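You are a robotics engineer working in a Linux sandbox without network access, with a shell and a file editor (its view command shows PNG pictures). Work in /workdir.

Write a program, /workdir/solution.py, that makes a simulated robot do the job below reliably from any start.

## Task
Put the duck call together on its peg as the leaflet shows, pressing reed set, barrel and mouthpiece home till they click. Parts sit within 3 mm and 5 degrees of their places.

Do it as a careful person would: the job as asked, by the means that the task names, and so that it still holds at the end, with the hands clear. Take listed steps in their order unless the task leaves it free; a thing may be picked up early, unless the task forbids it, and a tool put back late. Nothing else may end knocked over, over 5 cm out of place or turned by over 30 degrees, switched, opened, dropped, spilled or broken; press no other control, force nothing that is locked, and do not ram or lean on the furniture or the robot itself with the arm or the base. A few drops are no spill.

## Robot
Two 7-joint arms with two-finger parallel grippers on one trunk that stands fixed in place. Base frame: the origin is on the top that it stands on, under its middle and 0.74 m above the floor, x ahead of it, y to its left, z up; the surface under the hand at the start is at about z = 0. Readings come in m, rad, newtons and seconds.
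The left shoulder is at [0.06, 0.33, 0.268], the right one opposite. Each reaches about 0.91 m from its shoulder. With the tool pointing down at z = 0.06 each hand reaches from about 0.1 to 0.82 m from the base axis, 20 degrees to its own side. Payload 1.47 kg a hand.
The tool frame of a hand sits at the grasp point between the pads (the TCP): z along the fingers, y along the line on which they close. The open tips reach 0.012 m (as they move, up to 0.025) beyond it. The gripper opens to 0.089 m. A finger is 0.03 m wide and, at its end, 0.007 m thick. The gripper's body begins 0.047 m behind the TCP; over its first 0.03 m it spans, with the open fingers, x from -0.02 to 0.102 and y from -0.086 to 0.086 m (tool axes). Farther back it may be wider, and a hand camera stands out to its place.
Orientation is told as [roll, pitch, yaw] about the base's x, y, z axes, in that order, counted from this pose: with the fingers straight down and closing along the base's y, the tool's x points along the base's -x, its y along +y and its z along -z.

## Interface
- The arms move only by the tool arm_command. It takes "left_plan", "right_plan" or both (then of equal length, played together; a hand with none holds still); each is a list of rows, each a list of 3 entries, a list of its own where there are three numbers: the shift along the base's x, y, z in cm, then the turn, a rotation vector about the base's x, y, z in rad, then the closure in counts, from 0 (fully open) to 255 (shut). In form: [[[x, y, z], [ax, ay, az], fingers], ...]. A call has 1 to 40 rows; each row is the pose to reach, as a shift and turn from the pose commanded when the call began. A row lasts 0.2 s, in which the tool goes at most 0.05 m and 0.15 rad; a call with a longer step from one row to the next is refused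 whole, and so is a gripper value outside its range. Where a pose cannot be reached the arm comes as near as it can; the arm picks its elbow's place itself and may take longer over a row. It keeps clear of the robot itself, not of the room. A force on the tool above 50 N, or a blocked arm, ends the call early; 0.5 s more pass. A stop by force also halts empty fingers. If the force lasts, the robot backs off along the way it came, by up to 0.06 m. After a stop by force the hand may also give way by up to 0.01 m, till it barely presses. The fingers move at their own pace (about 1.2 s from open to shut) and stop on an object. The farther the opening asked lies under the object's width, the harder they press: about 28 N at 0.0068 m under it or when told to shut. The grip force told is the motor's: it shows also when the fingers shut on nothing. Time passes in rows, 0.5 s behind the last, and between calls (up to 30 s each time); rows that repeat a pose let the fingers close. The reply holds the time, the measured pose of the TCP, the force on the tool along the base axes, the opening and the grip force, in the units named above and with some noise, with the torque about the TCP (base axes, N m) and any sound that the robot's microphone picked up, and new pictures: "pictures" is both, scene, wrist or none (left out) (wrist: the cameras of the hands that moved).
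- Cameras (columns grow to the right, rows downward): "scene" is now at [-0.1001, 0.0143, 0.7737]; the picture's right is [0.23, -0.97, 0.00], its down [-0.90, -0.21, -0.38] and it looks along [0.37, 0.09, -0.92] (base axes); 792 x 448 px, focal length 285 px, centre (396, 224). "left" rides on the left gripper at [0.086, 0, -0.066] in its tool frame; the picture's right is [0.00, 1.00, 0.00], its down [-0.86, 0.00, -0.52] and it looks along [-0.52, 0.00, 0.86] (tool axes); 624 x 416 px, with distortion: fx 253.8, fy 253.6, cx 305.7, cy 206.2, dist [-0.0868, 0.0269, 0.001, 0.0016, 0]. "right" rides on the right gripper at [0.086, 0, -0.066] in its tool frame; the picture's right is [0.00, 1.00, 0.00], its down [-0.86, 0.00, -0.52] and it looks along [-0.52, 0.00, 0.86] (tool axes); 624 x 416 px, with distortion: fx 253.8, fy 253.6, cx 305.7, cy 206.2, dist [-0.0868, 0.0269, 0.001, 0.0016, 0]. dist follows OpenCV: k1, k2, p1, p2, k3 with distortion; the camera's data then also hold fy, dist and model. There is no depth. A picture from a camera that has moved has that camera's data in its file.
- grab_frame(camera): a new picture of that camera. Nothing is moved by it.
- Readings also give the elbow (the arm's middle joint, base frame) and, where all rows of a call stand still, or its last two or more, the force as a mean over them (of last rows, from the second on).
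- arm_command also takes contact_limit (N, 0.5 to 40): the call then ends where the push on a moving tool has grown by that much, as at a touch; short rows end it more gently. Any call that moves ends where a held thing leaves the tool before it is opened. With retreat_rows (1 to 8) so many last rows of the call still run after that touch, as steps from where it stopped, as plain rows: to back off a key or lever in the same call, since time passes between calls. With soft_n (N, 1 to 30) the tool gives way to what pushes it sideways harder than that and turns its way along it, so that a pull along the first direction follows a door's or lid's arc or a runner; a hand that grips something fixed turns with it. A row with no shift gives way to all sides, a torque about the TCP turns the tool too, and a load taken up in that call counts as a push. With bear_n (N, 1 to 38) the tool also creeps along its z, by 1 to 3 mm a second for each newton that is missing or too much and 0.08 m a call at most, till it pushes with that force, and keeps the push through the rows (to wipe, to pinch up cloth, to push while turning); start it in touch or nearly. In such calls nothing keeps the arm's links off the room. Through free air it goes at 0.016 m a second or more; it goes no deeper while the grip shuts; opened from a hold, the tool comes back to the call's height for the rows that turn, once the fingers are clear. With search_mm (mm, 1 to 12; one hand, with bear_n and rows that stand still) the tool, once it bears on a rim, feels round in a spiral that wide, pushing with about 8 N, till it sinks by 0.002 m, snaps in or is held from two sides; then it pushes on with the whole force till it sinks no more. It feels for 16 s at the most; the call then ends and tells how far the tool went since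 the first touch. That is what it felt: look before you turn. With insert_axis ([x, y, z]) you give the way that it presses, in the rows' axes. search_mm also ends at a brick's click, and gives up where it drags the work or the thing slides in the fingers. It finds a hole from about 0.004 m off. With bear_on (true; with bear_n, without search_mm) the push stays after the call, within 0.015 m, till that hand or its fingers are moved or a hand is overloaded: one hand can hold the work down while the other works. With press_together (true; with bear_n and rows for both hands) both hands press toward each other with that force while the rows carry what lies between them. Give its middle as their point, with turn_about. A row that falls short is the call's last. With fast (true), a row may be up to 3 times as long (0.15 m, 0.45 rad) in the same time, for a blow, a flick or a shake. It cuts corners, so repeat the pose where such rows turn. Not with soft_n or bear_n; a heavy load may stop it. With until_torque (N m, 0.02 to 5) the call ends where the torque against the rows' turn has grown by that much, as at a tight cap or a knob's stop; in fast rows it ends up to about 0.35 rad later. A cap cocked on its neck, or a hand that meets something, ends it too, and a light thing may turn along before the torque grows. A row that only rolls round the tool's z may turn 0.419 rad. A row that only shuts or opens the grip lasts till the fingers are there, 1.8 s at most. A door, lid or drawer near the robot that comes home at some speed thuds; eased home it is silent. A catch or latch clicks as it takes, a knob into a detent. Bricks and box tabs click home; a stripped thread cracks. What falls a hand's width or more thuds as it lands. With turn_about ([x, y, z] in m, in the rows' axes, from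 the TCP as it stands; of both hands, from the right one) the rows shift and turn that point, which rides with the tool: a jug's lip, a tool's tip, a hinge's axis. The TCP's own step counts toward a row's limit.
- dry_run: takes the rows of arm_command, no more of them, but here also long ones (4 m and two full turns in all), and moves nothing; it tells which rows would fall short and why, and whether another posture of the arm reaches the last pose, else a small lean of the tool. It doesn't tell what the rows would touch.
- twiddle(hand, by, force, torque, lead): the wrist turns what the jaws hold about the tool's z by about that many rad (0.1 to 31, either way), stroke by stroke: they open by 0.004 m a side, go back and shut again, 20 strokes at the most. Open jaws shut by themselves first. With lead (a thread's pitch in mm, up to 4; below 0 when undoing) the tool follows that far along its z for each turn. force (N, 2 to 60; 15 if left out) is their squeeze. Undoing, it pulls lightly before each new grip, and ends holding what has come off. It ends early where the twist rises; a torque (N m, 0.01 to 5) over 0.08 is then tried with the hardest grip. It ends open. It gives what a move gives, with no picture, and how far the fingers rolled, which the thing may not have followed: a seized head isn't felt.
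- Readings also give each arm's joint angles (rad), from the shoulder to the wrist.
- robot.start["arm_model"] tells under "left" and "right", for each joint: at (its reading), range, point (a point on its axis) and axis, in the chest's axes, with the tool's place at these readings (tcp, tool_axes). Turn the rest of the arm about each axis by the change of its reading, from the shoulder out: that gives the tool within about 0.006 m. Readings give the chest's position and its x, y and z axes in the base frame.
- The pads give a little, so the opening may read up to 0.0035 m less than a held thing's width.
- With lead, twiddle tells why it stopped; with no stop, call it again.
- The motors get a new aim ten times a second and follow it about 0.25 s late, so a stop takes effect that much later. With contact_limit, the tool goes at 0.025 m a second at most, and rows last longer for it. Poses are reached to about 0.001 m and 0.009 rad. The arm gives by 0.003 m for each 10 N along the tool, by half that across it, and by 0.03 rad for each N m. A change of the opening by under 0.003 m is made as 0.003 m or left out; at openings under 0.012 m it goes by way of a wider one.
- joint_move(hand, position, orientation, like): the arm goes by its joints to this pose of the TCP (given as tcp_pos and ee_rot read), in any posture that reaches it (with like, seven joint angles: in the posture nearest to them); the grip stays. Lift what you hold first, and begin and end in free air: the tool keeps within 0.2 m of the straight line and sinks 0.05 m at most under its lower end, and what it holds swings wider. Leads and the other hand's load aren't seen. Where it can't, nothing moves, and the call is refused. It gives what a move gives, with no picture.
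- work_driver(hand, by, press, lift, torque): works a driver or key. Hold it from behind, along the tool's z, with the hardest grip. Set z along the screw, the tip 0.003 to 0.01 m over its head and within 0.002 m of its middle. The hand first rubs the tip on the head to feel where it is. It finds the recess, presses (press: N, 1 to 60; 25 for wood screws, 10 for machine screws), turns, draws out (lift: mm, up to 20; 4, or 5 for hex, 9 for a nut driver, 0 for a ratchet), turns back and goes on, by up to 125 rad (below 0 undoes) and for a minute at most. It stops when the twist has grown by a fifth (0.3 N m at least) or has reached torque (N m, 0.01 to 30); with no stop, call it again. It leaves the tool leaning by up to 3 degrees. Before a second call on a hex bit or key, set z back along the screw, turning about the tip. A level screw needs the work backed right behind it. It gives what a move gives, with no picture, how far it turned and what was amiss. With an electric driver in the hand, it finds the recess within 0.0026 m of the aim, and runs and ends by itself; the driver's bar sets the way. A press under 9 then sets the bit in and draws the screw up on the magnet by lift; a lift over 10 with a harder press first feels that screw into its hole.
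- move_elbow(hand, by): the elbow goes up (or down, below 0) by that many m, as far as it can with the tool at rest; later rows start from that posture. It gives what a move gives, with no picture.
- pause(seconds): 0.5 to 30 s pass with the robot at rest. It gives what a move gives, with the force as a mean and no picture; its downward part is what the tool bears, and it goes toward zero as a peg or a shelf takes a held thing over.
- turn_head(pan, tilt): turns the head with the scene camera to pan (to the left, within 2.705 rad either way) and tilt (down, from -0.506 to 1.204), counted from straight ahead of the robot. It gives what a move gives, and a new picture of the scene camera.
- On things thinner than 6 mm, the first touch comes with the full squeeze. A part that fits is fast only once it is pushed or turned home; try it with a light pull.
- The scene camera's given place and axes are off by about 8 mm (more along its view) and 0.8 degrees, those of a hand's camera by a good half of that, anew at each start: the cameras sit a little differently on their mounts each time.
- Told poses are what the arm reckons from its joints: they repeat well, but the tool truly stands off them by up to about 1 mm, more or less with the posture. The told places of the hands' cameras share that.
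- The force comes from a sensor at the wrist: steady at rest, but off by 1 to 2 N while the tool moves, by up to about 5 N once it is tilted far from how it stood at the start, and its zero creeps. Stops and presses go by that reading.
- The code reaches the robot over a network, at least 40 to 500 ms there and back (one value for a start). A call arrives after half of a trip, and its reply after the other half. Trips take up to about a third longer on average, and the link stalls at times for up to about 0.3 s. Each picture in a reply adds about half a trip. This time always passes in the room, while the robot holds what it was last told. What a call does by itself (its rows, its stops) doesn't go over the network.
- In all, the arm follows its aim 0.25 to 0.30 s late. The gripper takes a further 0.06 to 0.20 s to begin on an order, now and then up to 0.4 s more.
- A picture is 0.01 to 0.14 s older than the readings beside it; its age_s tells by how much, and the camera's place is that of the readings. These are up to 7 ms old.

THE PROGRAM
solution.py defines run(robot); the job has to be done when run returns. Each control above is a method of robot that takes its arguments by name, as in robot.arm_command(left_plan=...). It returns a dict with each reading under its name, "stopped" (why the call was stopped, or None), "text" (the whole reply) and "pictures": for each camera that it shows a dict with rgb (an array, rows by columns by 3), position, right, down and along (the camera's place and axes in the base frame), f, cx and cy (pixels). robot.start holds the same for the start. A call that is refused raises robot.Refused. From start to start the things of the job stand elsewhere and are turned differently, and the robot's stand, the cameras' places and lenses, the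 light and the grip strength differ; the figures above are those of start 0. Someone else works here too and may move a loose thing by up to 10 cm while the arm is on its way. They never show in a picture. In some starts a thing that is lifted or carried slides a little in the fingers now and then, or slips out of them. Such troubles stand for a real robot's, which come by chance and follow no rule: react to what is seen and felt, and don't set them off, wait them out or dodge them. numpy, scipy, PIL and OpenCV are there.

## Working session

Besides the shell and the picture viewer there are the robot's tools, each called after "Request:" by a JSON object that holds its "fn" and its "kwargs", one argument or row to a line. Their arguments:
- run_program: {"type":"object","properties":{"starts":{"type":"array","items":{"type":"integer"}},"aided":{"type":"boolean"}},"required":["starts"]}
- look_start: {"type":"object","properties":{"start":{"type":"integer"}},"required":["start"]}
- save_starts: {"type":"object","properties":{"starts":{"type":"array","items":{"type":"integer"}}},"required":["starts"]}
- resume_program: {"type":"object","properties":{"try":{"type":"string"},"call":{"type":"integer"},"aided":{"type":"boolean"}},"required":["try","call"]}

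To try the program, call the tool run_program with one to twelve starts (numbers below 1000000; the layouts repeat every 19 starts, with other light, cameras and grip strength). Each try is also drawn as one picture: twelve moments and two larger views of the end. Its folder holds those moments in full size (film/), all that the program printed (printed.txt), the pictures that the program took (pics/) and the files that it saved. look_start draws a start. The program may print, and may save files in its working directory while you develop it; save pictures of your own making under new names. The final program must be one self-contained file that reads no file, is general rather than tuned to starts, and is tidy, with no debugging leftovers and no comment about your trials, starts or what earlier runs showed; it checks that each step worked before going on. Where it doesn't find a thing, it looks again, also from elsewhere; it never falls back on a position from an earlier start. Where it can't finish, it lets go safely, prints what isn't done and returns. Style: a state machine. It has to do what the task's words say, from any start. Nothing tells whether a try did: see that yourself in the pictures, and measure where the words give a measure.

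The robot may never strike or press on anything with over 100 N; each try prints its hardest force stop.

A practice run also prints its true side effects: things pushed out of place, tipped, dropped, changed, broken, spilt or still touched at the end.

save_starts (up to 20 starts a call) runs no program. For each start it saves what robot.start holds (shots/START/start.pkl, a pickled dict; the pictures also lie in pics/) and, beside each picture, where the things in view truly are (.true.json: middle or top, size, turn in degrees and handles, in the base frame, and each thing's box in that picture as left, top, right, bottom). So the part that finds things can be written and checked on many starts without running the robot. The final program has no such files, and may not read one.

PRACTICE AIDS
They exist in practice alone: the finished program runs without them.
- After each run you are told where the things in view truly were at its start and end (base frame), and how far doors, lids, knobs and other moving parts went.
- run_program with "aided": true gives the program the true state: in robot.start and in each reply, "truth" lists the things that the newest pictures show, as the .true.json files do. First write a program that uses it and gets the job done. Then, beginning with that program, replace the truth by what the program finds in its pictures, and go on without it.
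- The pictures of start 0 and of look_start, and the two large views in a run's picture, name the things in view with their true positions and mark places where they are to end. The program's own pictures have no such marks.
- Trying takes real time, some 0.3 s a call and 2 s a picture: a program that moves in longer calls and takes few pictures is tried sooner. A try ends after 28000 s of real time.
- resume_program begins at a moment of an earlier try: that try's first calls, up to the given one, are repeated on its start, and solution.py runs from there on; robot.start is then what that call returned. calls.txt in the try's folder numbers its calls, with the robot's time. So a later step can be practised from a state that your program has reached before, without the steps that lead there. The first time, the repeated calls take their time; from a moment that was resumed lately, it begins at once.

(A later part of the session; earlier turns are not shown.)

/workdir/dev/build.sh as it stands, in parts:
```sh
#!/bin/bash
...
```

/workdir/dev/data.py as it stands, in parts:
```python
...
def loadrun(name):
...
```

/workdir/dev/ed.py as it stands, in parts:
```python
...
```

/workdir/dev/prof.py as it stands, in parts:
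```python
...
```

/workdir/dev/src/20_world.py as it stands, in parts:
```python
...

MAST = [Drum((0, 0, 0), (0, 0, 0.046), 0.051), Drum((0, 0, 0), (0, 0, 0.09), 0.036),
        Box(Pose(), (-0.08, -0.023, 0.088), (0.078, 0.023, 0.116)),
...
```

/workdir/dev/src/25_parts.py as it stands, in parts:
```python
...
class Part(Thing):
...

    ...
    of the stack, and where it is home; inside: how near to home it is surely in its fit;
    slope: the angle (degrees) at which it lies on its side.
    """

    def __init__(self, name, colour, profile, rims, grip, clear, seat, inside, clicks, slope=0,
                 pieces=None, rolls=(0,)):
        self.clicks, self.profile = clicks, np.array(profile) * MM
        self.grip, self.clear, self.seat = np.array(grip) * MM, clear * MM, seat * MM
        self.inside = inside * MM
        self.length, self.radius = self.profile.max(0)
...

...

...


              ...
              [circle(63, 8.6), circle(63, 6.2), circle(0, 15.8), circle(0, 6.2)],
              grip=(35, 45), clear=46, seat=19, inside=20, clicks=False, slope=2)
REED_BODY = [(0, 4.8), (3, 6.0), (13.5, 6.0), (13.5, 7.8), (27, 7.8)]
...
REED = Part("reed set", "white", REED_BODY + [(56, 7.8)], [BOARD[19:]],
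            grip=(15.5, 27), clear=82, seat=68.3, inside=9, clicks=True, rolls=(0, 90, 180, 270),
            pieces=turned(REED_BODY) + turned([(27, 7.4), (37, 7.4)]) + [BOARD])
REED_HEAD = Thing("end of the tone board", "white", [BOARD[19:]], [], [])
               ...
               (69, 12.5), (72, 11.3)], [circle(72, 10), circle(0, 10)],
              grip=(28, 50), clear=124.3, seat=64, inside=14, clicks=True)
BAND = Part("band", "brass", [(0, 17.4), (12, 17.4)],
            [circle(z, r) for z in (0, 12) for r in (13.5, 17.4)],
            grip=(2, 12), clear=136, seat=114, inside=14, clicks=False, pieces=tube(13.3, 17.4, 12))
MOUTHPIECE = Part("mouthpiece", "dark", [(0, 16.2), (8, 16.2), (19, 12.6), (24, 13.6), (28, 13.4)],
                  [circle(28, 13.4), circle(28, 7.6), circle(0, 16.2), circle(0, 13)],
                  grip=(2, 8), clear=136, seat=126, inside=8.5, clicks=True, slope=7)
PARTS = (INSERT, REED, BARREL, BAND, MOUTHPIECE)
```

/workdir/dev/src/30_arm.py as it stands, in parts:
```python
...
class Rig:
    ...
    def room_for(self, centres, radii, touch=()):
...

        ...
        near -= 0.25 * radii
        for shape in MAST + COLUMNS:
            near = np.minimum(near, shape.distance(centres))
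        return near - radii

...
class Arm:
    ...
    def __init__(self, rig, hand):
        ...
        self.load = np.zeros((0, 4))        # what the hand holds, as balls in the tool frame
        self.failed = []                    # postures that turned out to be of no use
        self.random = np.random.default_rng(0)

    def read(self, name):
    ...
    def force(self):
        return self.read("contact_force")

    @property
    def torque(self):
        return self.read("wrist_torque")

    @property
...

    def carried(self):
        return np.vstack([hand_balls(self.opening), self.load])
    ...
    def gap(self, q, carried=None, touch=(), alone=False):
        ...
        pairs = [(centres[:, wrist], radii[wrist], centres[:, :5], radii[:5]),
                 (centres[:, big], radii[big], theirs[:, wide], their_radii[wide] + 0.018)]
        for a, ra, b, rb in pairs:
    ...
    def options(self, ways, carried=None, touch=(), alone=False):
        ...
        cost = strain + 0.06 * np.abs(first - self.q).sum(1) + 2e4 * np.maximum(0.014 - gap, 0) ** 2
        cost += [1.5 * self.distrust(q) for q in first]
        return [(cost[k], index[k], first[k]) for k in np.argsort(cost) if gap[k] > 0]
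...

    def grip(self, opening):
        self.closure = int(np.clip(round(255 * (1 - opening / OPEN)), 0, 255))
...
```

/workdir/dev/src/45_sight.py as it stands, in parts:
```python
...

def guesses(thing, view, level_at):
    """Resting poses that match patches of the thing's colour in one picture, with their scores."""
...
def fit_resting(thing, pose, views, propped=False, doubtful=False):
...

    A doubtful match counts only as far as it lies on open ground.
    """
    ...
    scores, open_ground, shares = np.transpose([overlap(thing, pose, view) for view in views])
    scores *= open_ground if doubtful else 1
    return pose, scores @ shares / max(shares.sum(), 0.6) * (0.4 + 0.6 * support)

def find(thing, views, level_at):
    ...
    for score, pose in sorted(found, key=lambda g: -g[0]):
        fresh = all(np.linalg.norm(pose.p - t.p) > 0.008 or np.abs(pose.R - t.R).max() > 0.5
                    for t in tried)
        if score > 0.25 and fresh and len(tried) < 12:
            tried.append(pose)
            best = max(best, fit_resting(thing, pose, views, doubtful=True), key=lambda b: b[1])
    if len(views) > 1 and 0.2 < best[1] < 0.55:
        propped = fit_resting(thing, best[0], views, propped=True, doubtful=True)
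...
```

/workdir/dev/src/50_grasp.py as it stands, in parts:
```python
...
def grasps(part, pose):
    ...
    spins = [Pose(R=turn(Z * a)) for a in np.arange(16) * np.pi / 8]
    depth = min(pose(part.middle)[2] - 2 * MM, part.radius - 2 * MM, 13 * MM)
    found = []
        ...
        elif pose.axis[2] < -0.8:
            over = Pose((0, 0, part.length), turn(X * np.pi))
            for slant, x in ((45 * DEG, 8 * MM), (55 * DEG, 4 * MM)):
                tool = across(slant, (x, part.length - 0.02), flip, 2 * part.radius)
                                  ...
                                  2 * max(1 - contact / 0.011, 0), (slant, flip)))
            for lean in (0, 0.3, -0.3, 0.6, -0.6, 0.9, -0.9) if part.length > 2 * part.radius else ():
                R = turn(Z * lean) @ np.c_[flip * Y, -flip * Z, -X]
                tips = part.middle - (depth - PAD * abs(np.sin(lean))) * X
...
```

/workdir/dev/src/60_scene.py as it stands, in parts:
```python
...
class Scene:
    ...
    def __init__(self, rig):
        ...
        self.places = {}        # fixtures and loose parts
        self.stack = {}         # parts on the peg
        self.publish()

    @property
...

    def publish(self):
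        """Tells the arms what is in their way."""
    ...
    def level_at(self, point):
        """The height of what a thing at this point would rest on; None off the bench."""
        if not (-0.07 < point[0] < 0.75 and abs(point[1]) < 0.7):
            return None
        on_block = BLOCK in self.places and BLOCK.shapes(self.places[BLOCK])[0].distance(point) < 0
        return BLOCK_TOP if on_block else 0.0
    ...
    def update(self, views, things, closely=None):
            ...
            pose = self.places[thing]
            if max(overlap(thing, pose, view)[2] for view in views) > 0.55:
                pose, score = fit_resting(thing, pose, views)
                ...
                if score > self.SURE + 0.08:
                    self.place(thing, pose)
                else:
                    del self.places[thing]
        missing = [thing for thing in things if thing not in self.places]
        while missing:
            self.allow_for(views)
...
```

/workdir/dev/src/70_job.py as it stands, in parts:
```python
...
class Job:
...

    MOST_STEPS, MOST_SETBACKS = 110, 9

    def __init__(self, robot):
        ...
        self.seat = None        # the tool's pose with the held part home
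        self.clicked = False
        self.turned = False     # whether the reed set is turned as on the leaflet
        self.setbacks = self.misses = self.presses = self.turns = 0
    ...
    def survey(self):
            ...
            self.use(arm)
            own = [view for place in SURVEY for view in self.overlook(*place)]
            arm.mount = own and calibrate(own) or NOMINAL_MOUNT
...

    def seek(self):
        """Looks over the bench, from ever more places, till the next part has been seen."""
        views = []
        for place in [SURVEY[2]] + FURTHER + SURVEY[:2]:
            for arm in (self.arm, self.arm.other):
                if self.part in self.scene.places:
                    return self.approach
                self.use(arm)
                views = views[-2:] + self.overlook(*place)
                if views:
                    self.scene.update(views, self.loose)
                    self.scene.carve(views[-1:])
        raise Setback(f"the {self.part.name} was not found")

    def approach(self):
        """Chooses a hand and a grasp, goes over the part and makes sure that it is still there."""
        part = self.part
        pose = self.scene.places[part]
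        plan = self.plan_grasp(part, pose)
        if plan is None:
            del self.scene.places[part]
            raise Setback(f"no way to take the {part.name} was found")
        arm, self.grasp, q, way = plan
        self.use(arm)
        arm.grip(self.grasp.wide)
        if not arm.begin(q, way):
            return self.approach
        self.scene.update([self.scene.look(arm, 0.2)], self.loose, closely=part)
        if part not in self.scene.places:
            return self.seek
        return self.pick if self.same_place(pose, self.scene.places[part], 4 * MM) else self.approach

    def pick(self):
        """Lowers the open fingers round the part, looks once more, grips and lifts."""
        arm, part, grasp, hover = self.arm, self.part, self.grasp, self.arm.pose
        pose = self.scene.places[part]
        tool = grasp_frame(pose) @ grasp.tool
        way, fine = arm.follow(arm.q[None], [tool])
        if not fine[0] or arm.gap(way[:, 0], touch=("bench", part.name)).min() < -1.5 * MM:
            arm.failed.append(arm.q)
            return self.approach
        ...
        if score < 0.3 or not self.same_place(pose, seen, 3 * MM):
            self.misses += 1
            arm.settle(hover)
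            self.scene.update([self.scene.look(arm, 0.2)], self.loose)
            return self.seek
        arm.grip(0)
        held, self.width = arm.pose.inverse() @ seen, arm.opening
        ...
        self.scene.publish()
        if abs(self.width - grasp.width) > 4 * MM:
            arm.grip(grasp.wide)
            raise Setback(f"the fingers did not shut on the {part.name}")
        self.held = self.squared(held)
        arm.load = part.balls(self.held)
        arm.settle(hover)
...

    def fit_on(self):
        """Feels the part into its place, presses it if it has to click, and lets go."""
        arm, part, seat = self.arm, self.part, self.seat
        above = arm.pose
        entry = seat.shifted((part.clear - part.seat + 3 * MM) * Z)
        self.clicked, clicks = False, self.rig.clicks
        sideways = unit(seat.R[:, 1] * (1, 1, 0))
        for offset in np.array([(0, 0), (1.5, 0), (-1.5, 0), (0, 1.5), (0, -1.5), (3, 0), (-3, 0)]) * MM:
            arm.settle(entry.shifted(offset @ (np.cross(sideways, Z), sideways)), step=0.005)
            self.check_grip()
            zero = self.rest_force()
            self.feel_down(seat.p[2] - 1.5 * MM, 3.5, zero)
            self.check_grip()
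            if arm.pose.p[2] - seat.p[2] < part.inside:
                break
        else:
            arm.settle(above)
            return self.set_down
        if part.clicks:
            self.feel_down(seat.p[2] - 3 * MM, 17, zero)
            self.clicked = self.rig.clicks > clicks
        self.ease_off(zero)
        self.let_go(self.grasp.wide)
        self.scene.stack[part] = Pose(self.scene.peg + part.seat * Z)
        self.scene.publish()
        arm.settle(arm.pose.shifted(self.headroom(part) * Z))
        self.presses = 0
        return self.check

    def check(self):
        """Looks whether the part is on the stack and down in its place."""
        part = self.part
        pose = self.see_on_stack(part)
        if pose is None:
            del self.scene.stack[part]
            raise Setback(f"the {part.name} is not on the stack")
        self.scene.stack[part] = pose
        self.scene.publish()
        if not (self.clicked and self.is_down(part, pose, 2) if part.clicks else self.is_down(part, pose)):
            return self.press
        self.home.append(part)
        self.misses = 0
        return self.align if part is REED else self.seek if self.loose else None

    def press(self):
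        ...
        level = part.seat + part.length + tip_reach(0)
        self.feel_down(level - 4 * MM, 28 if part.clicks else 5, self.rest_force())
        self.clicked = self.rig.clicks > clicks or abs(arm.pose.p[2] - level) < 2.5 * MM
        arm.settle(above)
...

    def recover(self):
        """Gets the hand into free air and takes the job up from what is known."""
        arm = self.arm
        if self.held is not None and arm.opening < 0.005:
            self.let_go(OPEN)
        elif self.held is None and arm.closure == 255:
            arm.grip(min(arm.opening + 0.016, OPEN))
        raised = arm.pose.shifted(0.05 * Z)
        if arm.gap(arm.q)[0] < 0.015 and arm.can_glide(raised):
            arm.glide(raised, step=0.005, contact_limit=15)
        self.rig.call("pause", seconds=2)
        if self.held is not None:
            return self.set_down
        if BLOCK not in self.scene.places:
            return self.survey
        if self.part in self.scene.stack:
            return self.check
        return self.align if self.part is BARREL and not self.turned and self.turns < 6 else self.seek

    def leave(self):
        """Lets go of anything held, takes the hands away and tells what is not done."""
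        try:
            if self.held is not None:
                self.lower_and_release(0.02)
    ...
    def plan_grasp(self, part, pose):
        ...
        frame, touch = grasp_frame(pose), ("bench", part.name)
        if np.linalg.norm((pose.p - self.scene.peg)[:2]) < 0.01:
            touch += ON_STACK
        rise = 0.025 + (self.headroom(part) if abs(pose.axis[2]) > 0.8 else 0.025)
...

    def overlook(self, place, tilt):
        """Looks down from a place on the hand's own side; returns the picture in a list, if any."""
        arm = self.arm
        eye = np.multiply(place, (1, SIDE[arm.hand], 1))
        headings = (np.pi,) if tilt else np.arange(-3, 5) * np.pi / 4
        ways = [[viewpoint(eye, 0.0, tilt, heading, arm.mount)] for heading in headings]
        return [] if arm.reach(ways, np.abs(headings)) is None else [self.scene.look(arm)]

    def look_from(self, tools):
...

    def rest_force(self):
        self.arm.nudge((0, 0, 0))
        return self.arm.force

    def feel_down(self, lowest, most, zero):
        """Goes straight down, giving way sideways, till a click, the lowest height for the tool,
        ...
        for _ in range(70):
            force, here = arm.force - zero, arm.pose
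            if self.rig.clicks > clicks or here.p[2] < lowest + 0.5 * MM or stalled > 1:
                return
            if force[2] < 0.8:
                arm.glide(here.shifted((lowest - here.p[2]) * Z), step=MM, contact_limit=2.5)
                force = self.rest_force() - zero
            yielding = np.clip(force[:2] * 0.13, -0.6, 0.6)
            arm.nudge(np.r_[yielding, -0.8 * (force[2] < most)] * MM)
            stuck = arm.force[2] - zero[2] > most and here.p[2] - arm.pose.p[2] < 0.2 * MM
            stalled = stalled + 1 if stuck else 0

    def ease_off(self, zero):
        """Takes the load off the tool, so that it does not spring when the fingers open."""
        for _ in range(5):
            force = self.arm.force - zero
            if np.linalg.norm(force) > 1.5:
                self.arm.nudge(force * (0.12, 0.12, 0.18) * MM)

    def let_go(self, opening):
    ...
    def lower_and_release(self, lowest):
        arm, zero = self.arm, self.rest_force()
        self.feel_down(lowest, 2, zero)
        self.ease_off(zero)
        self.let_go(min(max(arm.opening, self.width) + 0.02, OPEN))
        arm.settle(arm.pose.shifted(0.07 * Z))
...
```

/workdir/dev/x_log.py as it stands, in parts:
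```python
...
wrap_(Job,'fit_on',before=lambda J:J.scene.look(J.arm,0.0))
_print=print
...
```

View /workdir/view/a.png

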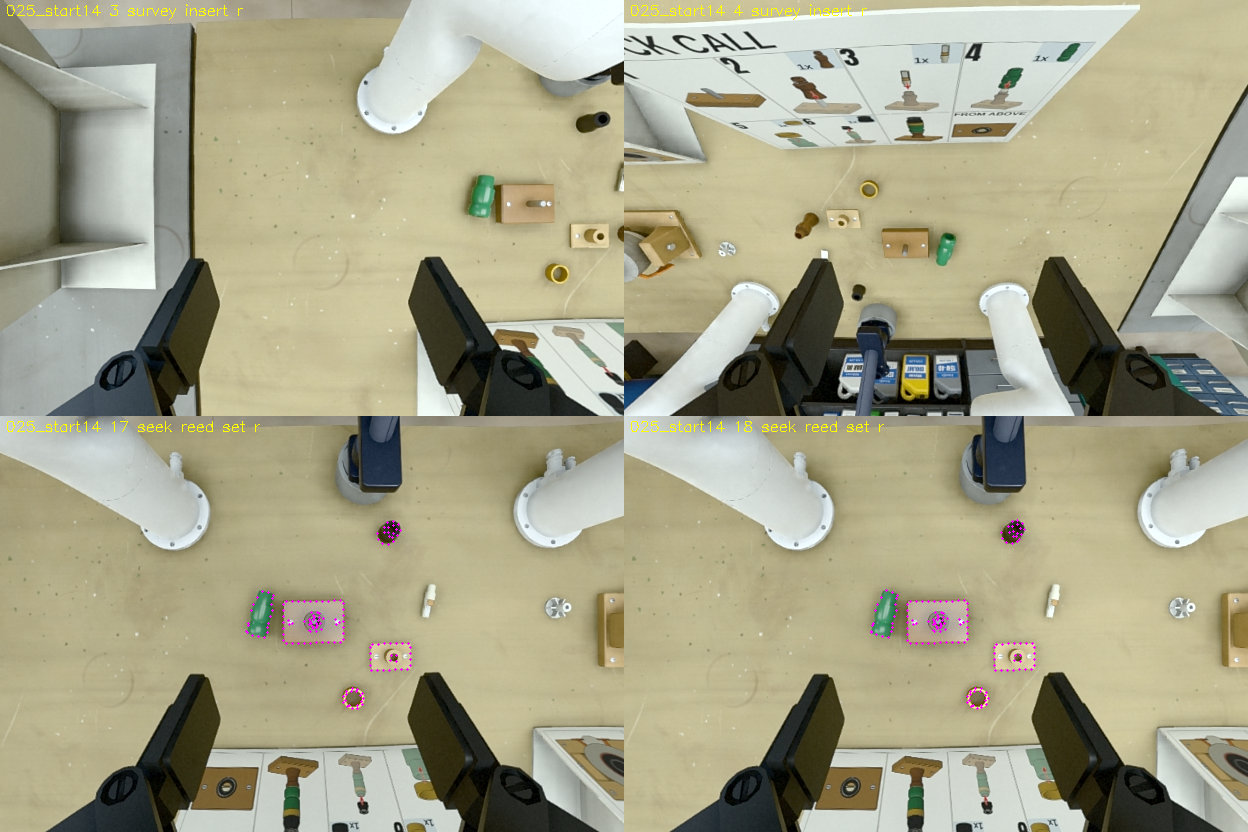

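```bash
cd /workdir/dev; cat > t29.py <<'E'
from data import *
D=loadrun('025_start14'); L=D['log']
J=job_at('025_start14',17,D); sc=J.scene
for i in (0,2,17):
    view=studied(L[i],{e['hand']:e['mount'] for e in L[6:]}[L[i]['hand']]); sc.allow_for([view],but=REED); thing=REED
    colour = np.float32(view.colours[thing.colour] * ~view.hidden)
    scale = view.focal[0] / max(view.camera.p[2], 0.1)
    patch = (cv2.GaussianBlur(colour, (0, 0), 0.4 * scale * np.median(thing.size)) - cv2.GaussianBlur(colour, (0, 0), 0.8 * scale * thing.size.max()))
    patch *= 0.2 + cv2.GaussianBlur(view.ground * ~view.hidden, (0, 0), 0.6 * scale * thing.size.max())
    peaks = np.argwhere((patch == cv2.dilate(patch, disc(4))) & (patch > 0.04))[:, ::-1]
    S=[(round(float(patch[p[1],p[0]]),2),np.round(view.at_height(p,0.015)[0][:2],2).tolist()) for p in sorted(peaks, key=lambda p: -patch[p[1], p[0]])]
    print(i,[s for s in S if sc.level_at(np.r_[s[1],0.015]) is not None][:12])
    G=sorted(guesses(thing,view,sc.level_at),key=lambda g:-g[0]); print('   ',[(round(s,2),np.round(P(REED.middle)[:2],2).tolist()) for s,P in G[::3]][:14])
E
python3 t29.py
```

```text
0 [(0.93, [0.23, 0.34]), (0.71, [0.22, 0.11]), (0.67, [0.19, 0.11]), (0.5, [0.47, 0.13]), (0.4, [0.45, 0.45]), (0.4, [0.47, 0.04]), (0.37, [0.45, 0.53]), (0.37, [0.45, 0.38]), (0.34, [0.2, 0.51]), (0.31, [0.47, -0.07]), (0.31, [0.33, 0.53]), (0.3, [0.33, 0.51])]
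    [(np.float64(0.8), [0.47, 0.11]), (np.float64(0.72), [0.47, 0.11]), (np.float64(0.68), [0.47, 0.11]), (np.float64(0.65), [0.48, 0.11]), (np.float64(0.6), [0.2, 0.1]), (np.float64(0.59), [0.2, 0.1]), (np.float64(0.58), [0.2, 0.11]), (np.float64(0.57), [0.2, 0.11]), (np.float64(0.57), [0.2, 0.11]), (np.float64(0.51), [0.23, 0.34]), (np.float64(0.51), [0.45, 0.44]), (np.float64(0.51), [0.23, 0.35]), (np.float64(0.43), [0.47, 0.02]), (np.float64(0.42), [0.45, 0.43])]
2 [(0.94, [0.23, 0.33]), (0.79, [0.22, 0.1]), (0.71, [0.19, 0.11]), (0.51, [0.47, 0.12]), (0.47, [0.45, 0.46]), (0.46, [0.21, 0.5]), (0.43, [-0.05, 0.61]), (0.43, [0.45, 0.54]), (0.38, [0.33, 0.6]), (0.35, [0.22, 0.62]), (0.34, [0.22, 0.63]), (0.31, [0.31, 0.12])]
    [(np.float64(0.73), [0.2, 0.11]), (np.float64(0.67), [0.2, 0.11]), (np.float64(0.66), [0.2, 0.11]), (np.float64(0.66), [0.2, 0.1]), (np.float64(0.66), [0.2, 0.1]), (np.float64(0.64), [0.2, 0.11]), (np.float64(0.59), [0.45, 0.44]), (np.float64(0.54), [0.45, 0.45]), (np.float64(0.52), [0.23, 0.33]), (np.float64(0.51), [0.22, 0.34]), (np.float64(0.46), [0.45, 0.44]), (np.float64(0.13), [0.21, 0.52]), (np.float64(0.09), [0.21, 0.52]), (np.float64(0.04), [0.49, 0.11])]
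17 [(0.92, [0.23, 0.33]), (0.72, [0.25, -0.05]), (0.61, [0.2, 0.11]), (0.61, [0.23, 0.1]), (0.54, [0.45, 0.3]), (0.42, [-0.05, -0.61]), (0.4, [0.25, -0.13]), (0.39, [0.45, 0.41]), (0.38, [0.45, 0.45]), (0.37, [0.47, -0.2]), (0.32, [0.47, -0.08]), (0.29, [0.47, 0.02])]
    [(np.float64(0.82), [-0.06, -0.62]), (np.float64(0.81), [-0.06, -0.62]), (np.float64(0.75), [-0.06, -0.62]), (np.float64(0.6), [0.23, 0.34]), (np.float64(0.59), [0.23, 0.35]), (np.float64(0.57), [0.21, 0.1]), (np.float64(0.55), [0.22, 0.11]), (np.float64(0.53), [0.21, 0.1]), (np.float64(0.52), [0.21, 0.11]), (np.float64(0.52), [0.21, 0.11]), (np.float64(0.51), [0.22, 0.11]), (np.float64(0.41), [0.24, -0.07]), (np.float64(0.29), [0.25, -0.08]), (np.float64(0.2), [0.25, -0.08])]
```

```bash
cd /workdir/dev && python3 - <<'E'
from ed import sub
# tared wrist readings
sub('30_arm.py','''        return self.read("contact_force")
''','''        return self.read("contact_force") - self.zero[0]
''')
sub('30_arm.py','''        return self.read("wrist_torque")
''','''        return self.read("wrist_torque") - self.zero[1]
''')
sub('30_arm.py','''        self.failed = []                    # postures that turned out to be of no use
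''','''        self.failed = []                    # postures that turned out to be of no use
        self.zero = np.zeros((2, 3))        # what force and torque read with nothing touched
''')
sub('30_arm.py','''    def grip(self, opening):''','''    def tare(self):
        self.nudge((0, 0, 0))
        self.zero = self.read("contact_force"), self.read("wrist_torque")

    def grip(self, opening):''')
sub('30_arm.py',"their_radii[wide] + 0.018)]","their_radii[wide] + 0.028)]")
sub('30_arm.py','''        for shape in MAST + COLUMNS:
            near = np.minimum(near, shape.distance(centres))
''','''        for shape in MAST + COLUMNS:
            near = np.minimum(near, shape.distance(centres) - 0.012 * (shape in COLUMNS) * (1 - exempt))
''')
sub('30_arm.py',"cost += [1.5 * self.distrust(q) for q in first]","cost += [2 * self.distrust(q) ** 2 for q in first]")
s=open('src/70_job.py').read()
a=s.index('    def fit_on(self):'); b=s.index('    def check(self):')
s=s[:a]+'''    def fit_on(self):
        """Feels the part into its place, presses it if it has to click, and lets go."""
        arm, part, seat = self.arm, self.part, self.seat
        above, hunt, clicks = arm.pose, Hunt(part), self.rig.clicks
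        top = part.clear - part.seat        # how far over its seat it meets the top of the stack
        arm.glide(seat.shifted((top + 2 * MM) * Z), step=0.005, contact_limit=4)
        for _ in range(12):
            rise = max(arm.pose.p[2] - seat.p[2], top) + 2.5 * MM
            arm.settle(seat.shifted(np.r_[hunt.likeliest(), rise]), step=0.005)
            self.check_grip()
            arm.tare()
            self.feel_down(seat.p[2] - 1.5 * MM, 3.5)
            self.check_grip()
            off = arm.pose.p - seat.p
            if off[2] < part.inside:
                break
            torque = arm.torque - np.cross(arm.pose.R @ self.held.p, arm.force)
            hunt.missed(off[:2], np.cross(Z, torque)[:2] / max(arm.force[2], 2), off[2] > top - 1.5 * MM)
        else:
            arm.settle(above)
            return self.set_down
        if part.clicks:
            self.feel_down(seat.p[2] - 3 * MM, 17)
        self.clicked = self.rig.clicks > clicks
        self.ease_off()
        self.let_go(self.grasp.wide)
        self.scene.stack[part] = Pose(self.scene.peg + part.seat * Z)
        self.scene.publish()
        arm.settle(arm.pose.shifted(self.headroom(part) * Z))
        self.presses = 0
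        return self.check

'''+s[b:]
open('src/70_job.py','w').write(s)
sub('70_job.py','''        self.feel_down(level - 4 * MM, 28 if part.clicks else 5, self.rest_force())
''','''        arm.tare()
        self.feel_down(level - 4 * MM, 28 if part.clicks else 5)
''')
sub('70_job.py','''    def rest_force(self):
        self.arm.nudge((0, 0, 0))
        return self.arm.force

''','')
sub('70_job.py','def feel_down(self, lowest, most, zero):','def feel_down(self, lowest, most):')
sub('70_job.py','force, here = arm.force - zero, arm.pose','here = arm.pose')
sub('70_job.py','''            if force[2] < 0.8:
                arm.glide(here.shifted((lowest - here.p[2]) * Z), step=MM, contact_limit=2.5)
                force = self.rest_force() - zero
            yielding = np.clip(force[:2] * 0.13, -0.6, 0.6)
            arm.nudge(np.r_[yielding, -0.8 * (force[2] < most)] * MM)
            stuck = arm.force[2] - zero[2] > most and here.p[2] - arm.pose.p[2] < 0.2 * MM
''','''            if arm.force[2] < 0.8:
                arm.glide(here.shifted((lowest - here.p[2]) * Z), step=MM, contact_limit=2.5)
                arm.nudge((0, 0, 0))
            yielding = np.clip(arm.force[:2] * 0.13, -0.6, 0.6)
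            arm.nudge(np.r_[yielding, -0.8 * (arm.force[2] < most)] * MM)
            stuck = arm.force[2] > most and here.p[2] - arm.pose.p[2] < 0.2 * MM
''')
sub('70_job.py','''    def ease_off(self, zero):''','''    def ease_off(self):''')
sub('70_job.py','''            force = self.arm.force - zero
            if np.linalg.norm(force) > 1.5:
                self.arm.nudge(force * (0.12, 0.12, 0.18) * MM)
''','''            if np.linalg.norm(self.arm.force) > 1.5:
                self.arm.nudge(self.arm.force * (0.12, 0.12, 0.18) * MM)
''')
sub('70_job.py','''        arm, zero = self.arm, self.rest_force()
        self.feel_down(lowest, 2, zero)
        self.ease_off(zero)
''','''        arm = self.arm
        arm.tare()
        self.feel_down(lowest, 2)
        self.ease_off()
''')
# the hunt
open('src/65_hunt.py','w').write('''

# ---------------------------------------------------------------- feeling for a fit

class Hunt:
    """The odds of where a part's fit lies round the spot aimed at, learnt from touches that miss."""

    def __init__(self, part):
        self.rim = part.rim
        self.spots = np.mgrid[-24:25, -24:25].transpose(1, 2, 0) * 0.25 * MM
        self.odds = (1 + (self.spots ** 2).sum(2) / (1.5 * MM) ** 2) ** -2

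    def missed(self, at, lever, on_top):
        """With its axis at a spot, the part bore at a lever from it: on the top, or on a chamfer."""
        way = self.spots - at + 1e-9
        wrong = np.linalg.norm(lever - self.rim * unit(way), axis=2) / (6 * MM)
        apart = ramp(np.linalg.norm(way, axis=2), *np.array((0.7, 1.7) if on_top else (0.1, 0.7)) * MM)
        self.odds = ndimage.gaussian_filter(self.odds * apart * (0.03 + np.exp(-wrong ** 2 / 2)), 0.7)

    def likeliest(self):
        return self.spots.reshape(-1, 2)[ndimage.gaussian_filter(self.odds, 1.5).argmax()]
''')
sub('25_parts.py','''    slope: the angle (degrees) at which it lies on its side.''','''    rim: the radius of its bore, or less than zero that of its tenon; slope: the angle (degrees)
    at which it lies on its side.''')
sub('25_parts.py','''    def __init__(self, name, colour, profile, rims, grip, clear, seat, inside, clicks, slope=0,
                 pieces=None, rolls=(0,)):''','''    def __init__(self, name, colour, profile, rims, grip, clear, seat, inside, rim, clicks,
                 slope=0, pieces=None, rolls=(0,)):''')
sub('25_parts.py',"self.inside = inside * MM","self.inside, self.rim = inside * MM, rim * MM")
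sub('25_parts.py',"inside=20, clicks=False","inside=20, rim=6, clicks=False")
sub('25_parts.py',"inside=9, clicks=True, rolls=(0, 90, 180, 270),\n            pieces","inside=9, rim=-6, clicks=True,\n            rolls=(0, 90, 180, 270), pieces")
sub('25_parts.py',"seat=64, inside=14, clicks","seat=64, inside=14, rim=10, clicks")
sub('25_parts.py',"inside=14, clicks=False, pieces","inside=14, rim=13, clicks=False,\n            pieces")
sub('25_parts.py',"inside=8.5, clicks","inside=8.5, rim=13, clicks")
# finder: share the tries among places
sub('45_sight.py','''        fresh = all(np.linalg.norm(pose.p - t.p) > 0.008 or np.abs(pose.R - t.R).max() > 0.5
                    for t in tried)
        if score > 0.25 and fresh and len(tried) < 12:
            tried.append(pose)
            best = max(best, fit_resting(thing, pose, views, doubtful=True), key=lambda b: b[1])
''','''        near = [t for t in tried if together(thing, pose, t)]
        fresh = all(np.linalg.norm(pose.p - t.p) > 0.008 or np.abs(pose.R - t.R).max() > 0.5
                    for t in near)
        most = 12 if best[1] and together(thing, pose, best[0]) else 3
        if score > 0.25 and fresh and len(near) < most and len(tried) < 30:
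            tried.append(pose)
            best = max(best, fit_resting(thing, pose, views, doubtful=True), key=lambda b: b[1])
''')
sub('45_sight.py','''def guesses(''','''def together(thing, a, b):
    return np.linalg.norm(a(thing.middle) - b(thing.middle)) < 0.03


def guesses(''')
sub('45_sight.py','''    A doubtful match counts only as far as it lies on open ground.''','''    A doubtful match counts only as far as it lies on open ground, and less outside the work place.''')
sub('45_sight.py','''    scores *= open_ground if doubtful else 1
''','''    if doubtful:
        scores *= open_ground * (1 - 0.2 * ramp(WORK_PLACE.distance(pose.p), 0, 0.2))
''')
sub('20_world.py','''MAST = [''','''WORK_PLACE = Box(Pose(), (0, -0.36, 0), (0.42, 0.36, 0.2))
MAST = [''')
sub('x_log.py',"_print=print","""wrap_(Hunt,'missed',lambda h,r,at,lever,top:note('   missed at',at*1e3,'lever',lever*1e3,top,'next',h.likeliest()*1e3))
_print=print""")
E
cat t25.py; cat mock.py
```

```text
from data import *
import time
part=ALL[sys.argv[1]]; run=sys.argv[2]; D=loadrun(run); J=job_at(run,12,D); sc=J.scene; rng=np.random.default_rng(int(sys.argv[3]))
k=PARTS.index(part); J.home=list(PARTS[:k]); sc.stack={p:Pose(sc.peg+p.seat*Z) for p in J.home}
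base={t:p for t,p in sc.places.items() if t in(BLOCK,SOCKET)}; res=[]
while len(res)<int(sys.argv[4]):
    x,y=rng.uniform(-0.02,0.46),rng.uniform(-0.4,0.42)
    P=resting(part,turn(Z*rng.uniform(0,7))@part.rests[int(sys.argv[5]) if len(sys.argv)>5 else 0],x,y,0); sc.places=dict(base); sc.publish()
    b=part.balls(P); d=min(min(s.distance(b[:,:3]).min() for s in MAST+COLUMNS),min(s.distance(b[:,:3]).min() for v in J.rig.obstacles.values() for s in v))-part.radius
    if d<0 or d>0.05: continue
    sc.places[part]=P; sc.publish(); t0=time.time(); pl=J.plan_grasp(part,P)
    res.append((P,0 if pl is None else 1 if pl[1].kind is None else 2,d))
h=(sc.room.full.reshape(Room.SHAPE)).sum(2); im=cv2.resize(np.dstack([np.uint8(255-h*6)]*3),None,fx=10,fy=10,interpolation=cv2.INTER_NEAREST)
px=lambda p:(int((p[1]+0.905)*1000),int((p[0]+0.305)*1000))
for s in MAST[:3]+COLUMNS+[q for t,p in base.items() for q in t.shapes(p)]: cv2.polylines(im,[cv2.convexHull(np.int32([px(c) for c in s.corners()]))],True,(0,0,0))
for P,r,d in res:
    c=((255,0,0),(255,160,0),(0,160,0))[r]; cv2.line(im,px(P.p),px(P((0,0,part.length))),c,3); cv2.circle(im,px(P.p),5,c,-1)
cv2.imwrite(f'/workdir/view/b_{part.name[:4]}.png',im[220:820,450:1400,::-1]); print(part.name,np.bincount([r[1] for r in res]))
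import numpy as np, common
from scipy.spatial.transform import Rotation
class Mock:
    class Refused(Exception): pass
    def __init__(self,s,S):
        self.S=S; self.start=dict(common.start(s)); self.start['truth']=list(common.truth(s).values()); self.r=dict(self.start,stopped=None,text='')
        self.K={h:S.Kinematics(self.start,h) for h in S.HANDS}; self.calls=0
    def set(self,h,q):
        P=self.K[h].pose(q); self.r=dict(self.r); self.calls+=1
        self.r[h+'_joint angles']=list(q); self.r[h+'_tcp_pos']=list(P.p); self.r[h+'_ee_rot']=list(Rotation.from_matrix(P.R@self.S.DOWN).as_euler('xyz')); return self.r
    def joint_move(self,hand,position,orientation,like): return self.set(hand,np.array(like))
    def dry_run(self,**k): return dict(text='ok')
    def pause(self,seconds): return self.r
    def grab_frame(self,camera): return dict(pictures={camera:None},truth=self.start['truth'])
    def arm_command(self,left_plan=None,right_plan=None,**k):
        for h,plan in (('left',left_plan),('right',right_plan)):
            if plan:
                q=np.array(self.r[h+'_joint angles']); P=self.K[h].pose(q)
                for sh,tw,c in plan: q=self.K[h].solve([self.S.Pose(P.p+np.array(sh)/100,self.S.turn(tw)@P.R)],[q])[0][0]
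                self.set(h,q); self.r[h+'_grip_width']=max(0.0888*(1-c/255),0.025)
        return self.r
```

```bash
cd /workdir/dev && (python3 t25.py "reed set" 025_start10 1 50 & python3 t25.py barrel 025_start10 2 50; wait; python3 t25.py band 025_start10 3 50 -2 & python3 t25.py mouthpiece 025_start10 4 50 0; wait) && python3 - <<'E'
import cv2,numpy as np
I=[cv2.resize(cv2.imread(f'/workdir/view/b_{n}.png'),None,fx=0.65,fy=0.65,interpolation=cv2.INTER_AREA) for n in('reed','barr','band','mout')]
cv2.imwrite('/workdir/view/a.png',np.vstack([np.hstack(I[:2]),np.hstack(I[2:])]))
E
```

```text
reed set [ 3 15 32]
barrel [ 3  9 38]
mouthpiece [20  0 30]
band [ 1  0 49]
```

View /workdir/view/a.png

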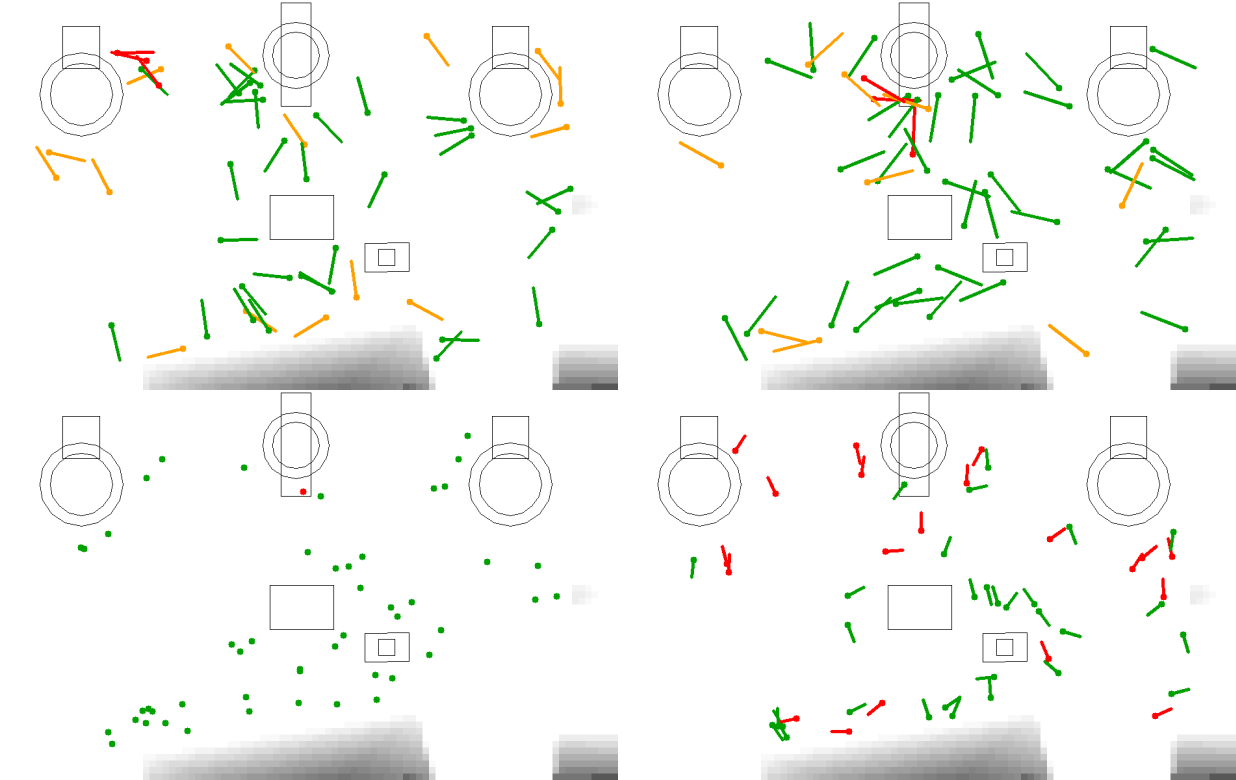

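```bash
cd /workdir/dev && python3 - <<'E'
from ed import sub
sub('50_grasp.py','''            over = Pose((0, 0, part.length), turn(X * np.pi))
            for slant, x''','''            for slant, x''')
sub('50_grasp.py','''    depth = min(''','''    over = Pose((0, 0, part.length), turn(X * np.pi))
    depth = min(''')
sub('50_grasp.py','''            for lean in (0, 0.3, -0.3, 0.6, -0.6, 0.9, -0.9) if part.length > 2 * part.radius else ():
''','''            for slant in np.array((90, 65, 45)) * DEG:
                for share in (0.3, 0.5, 0.7):
                    corner = (2 * PAD * np.cos(slant) - depth, share * part.length - 0.018)
                    tool = across(slant, corner, flip, 2 * part.radius)
                    found += [(end @ tool, 2 * part.radius, 1 + 5 * abs(share - 0.5) + np.cos(slant), None)
                              for end in (Pose(), over)]
            for lean in (0, 0.3, -0.3, 0.6, -0.6, 0.9, -0.9):
''')
sub('70_job.py','abs(self.width - grasp.width) > 4 * MM','abs(self.width - grasp.width) > (4 if grasp.kind else 7) * MM')
E
(python3 t25.py "reed set" 025_start10 1 50 & python3 t25.py barrel 025_start10 2 50; wait; python3 t25.py band 025_start10 3 50 0 & python3 t25.py mouthpiece 025_start10 4 50 0; wait;  python3 t25.py mouthpiece 025_start10 4 50 -1 & python3 t25.py insert 025_start10 4 50 0; wait)
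```

```text
reed set [ 0 18 32]
barrel [ 2 13 35]
mouthpiece [ 1 19 30]
band [ 1 18 31]
mouthpiece [ 2 48]
insert [ 0 24 26]
```

```bash
cd /workdir/dev && python3 - <<'E'
from ed import sub
s=open('src/70_job.py').read()
def swap(a,b,new):
    global s
    i=s.index(a); j=s.index(b); s=s[:i]+new+s[j:]
swap('    def seek(self):','    def pick(self):','''    def seek(self):
        """Looks over the bench, from ever more places, till the next part has been seen."""
        views = []
        for eye, tilt in [SURVEY[2]] + FURTHER + SURVEY[:2]:
            for arm in (self.arm, self.arm.other):
                if self.part not in self.scene.places:
                    self.use(arm)
                    views = views[-2:] + self.overlook(arm.own_side(eye), tilt)
                    self.scene.update(views, self.loose)
                    self.scene.carve(views[-1:])
        if self.part in self.scene.places:
            return self.approach
        self.scene.doubted.clear()
        self.scene.put_on_stack(self.part)      # the one place that is left
        return self.check

    def approach(self):
        """Chooses a hand and a grasp, goes over the part and makes sure that it is still there."""
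        part = self.part
        pose = self.scene.places[part]
        plan = self.plan_grasp(part, pose)
        if plan is None:
            return self.inspect
        arm, self.grasp, q, way = plan
        self.use(arm)
        arm.grip(self.grasp.wide)
        if not arm.begin(q, way):
            return self.approach
        self.scene.update([self.scene.look(arm, 0.2)], self.loose, closely=part)
        if part not in self.scene.places:
            return self.seek
        return self.pick if self.same_place(pose, self.scene.places[part], 4 * MM) else self.approach

    def inspect(self):
        """Looks from close by at a part that cannot be taken, and at the room round it."""
        part, places = self.part, self.scene.places
        x, y, _ = places[part](part.middle)
        self.use(self.rig.arms["left" if y > 0 else "right"])
        views = [view for dx, dy in ((0, 0), (0.12, 0), (0, 0.12), (0, -0.12))
                 for view in self.overlook((x + dx, y + dy, 0.33))]
        self.scene.update(views, self.loose, closely=part)
        self.scene.carve(views)
        if part in places and self.plan_grasp(part, places[part]) is None:
            self.scene.doubt(part)
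            raise Setback(f"no way to take the {part.name} was found")
        return self.seek

''')
swap('    def recover(self):','    def leave(self):','''    def recover(self):
        """Gets the hand into free air and takes the job up from what is known."""
        arm, scene = self.arm, self.scene
        self.rig.call("pause", seconds=2)
        self.width = arm.opening
        if self.held is not None and arm.opening < 0.005:
            if scene.over_peg(arm.pose @ self.held):
                scene.put_on_stack(self.part)
            self.let_go(self.grasp.wide)
        elif self.held is None and arm.closure == 255:
            arm.grip(min(arm.opening + 0.016, OPEN))
        raised = arm.pose.shifted(0.05 * Z)
        if arm.gap(arm.q)[0] < 0.015 and arm.can_glide(raised):
            arm.glide(raised, step=0.005, contact_limit=15)
        if self.held is not None:
            return self.set_down
        if BLOCK not in scene.places:
            return self.survey
        if self.part in scene.stack:
            return self.check
        return self.align if self.part is BARREL and not self.turned and self.turns < 6 else self.seek

''')
open('src/70_job.py','w').write(s)
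sub('70_job.py','''own = [view for place in SURVEY for view in self.overlook(*place)]''','''own = [view for eye, tilt in SURVEY for view in self.overlook(arm.own_side(eye), tilt)]''')
sub('70_job.py','''    def overlook(self, place, tilt):
        """Looks down from a place on the hand's own side; returns the picture in a list, if any."""
        arm = self.arm
        eye = np.multiply(place, (1, SIDE[arm.hand], 1))
''','''    def overlook(self, eye, tilt=0):
        """Looks down from a point; returns the picture in a list, or none if it is out of reach."""
        arm = self.arm
''')
sub('70_job.py','''        return [] if arm.reach(ways, np.abs(headings)) is None else [self.scene.look(arm)]
''','''        if arm.reach(ways, np.abs(headings)) is None:
            return []
        arm.grip(OPEN)
        return [self.scene.look(arm)]
''')
sub('70_job.py','''        self.scene.stack[part] = Pose(self.scene.peg + part.seat * Z)
        self.scene.publish()
''','''        self.scene.put_on_stack(part)
''')
sub('70_job.py','''        self.scene.stack[part] = pose
        self.scene.publish()
''','''        self.scene.put_on_stack(part, pose)
''')
sub('70_job.py','''            del self.scene.stack[part]
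            raise''','''            del self.scene.stack[part]
            self.scene.publish()
            raise''')
sub('70_job.py','''        if np.linalg.norm((pose.p - self.scene.peg)[:2]) < 0.01:
''','''        if self.scene.over_peg(pose):
''')
sub('70_job.py','''            self.misses += 1
            arm.settle(hover)
''','''            self.misses += 1
            arm.settle(hover)
            if self.misses % 4 == 0:
                self.scene.doubt(part)
''')
sub('70_job.py','''        self.clicked = False
''','''        self.clicked = False
''')
sub('70_job.py','''        self.home.append(part)
        self.misses = 0
''','''        self.home.append(part)
        self.clicked, self.misses = False, 0
''')
sub('30_arm.py','''    def carried(self):''','''    def own_side(self, point):
        return np.multiply(point, (1, SIDE[self.hand], 1))

    def carried(self):''')
sub('60_scene.py','''        self.stack = {}         # parts on the peg
''','''        self.stack = {}         # parts on the peg
        self.doubted = []       # spots where what looked like a part came to nothing
''')
sub('60_scene.py','''    def publish(self):''','''    def over_peg(self, pose):
        return np.linalg.norm((pose.p - self.peg)[:2]) < 0.01

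    def put_on_stack(self, part, pose=None):
        self.stack[part] = pose or Pose(self.peg + part.seat * Z)
        self.publish()

    def doubt(self, part):
        self.doubted.append(self.places.pop(part)(part.middle))
        self.publish()

    def publish(self):''')
sub('60_scene.py','''        """The height of what a thing at this point would rest on; None off the bench."""
        if not (-0.07 < point[0] < 0.75 and abs(point[1]) < 0.7):
            return None
''','''        """The height of what a thing at this point would rest on; None where none is looked for."""
        if not (-0.07 < point[0] < 0.75 and abs(point[1]) < 0.7):
            return None
        if any(np.linalg.norm(point - spot) < 0.04 for spot in self.doubted):
            return None
''')
sub('60_scene.py','''            if max(overlap(thing, pose, view)[2] for view in views) > 0.55:''','''            if any(overlap(thing, pose, view)[2] > 0.55 for view in views):''')
sub('60_scene.py','''                    self.place(thing, pose)
                else:
''','''                    self.place(thing, pose)
                elif thing is closely:
                    self.doubt(thing)
                else:
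''')
sub('70_job.py','MOST_STEPS, MOST_SETBACKS = 110, 9','MOST_STEPS, MOST_SETBACKS = 150, 12')
E
cd /workdir && sh dev/build.sh dev/x_log.py
```

```text
(no output)
```

```bash
cd /workdir/dev && python3 - <<'E'
from ed import sub
sub('70_job.py','self.clicked, self.misses = False, 0','self.clicked, self.misses, self.presses = False, 0, 0')
sub('70_job.py','''        self.held = self.squared(held)
''','''        self.scene.doubted.clear()
        self.held = self.squared(held)
''')
E
cd /workdir && sh dev/build.sh dev/x_log.py
```

```text
(no output)
```

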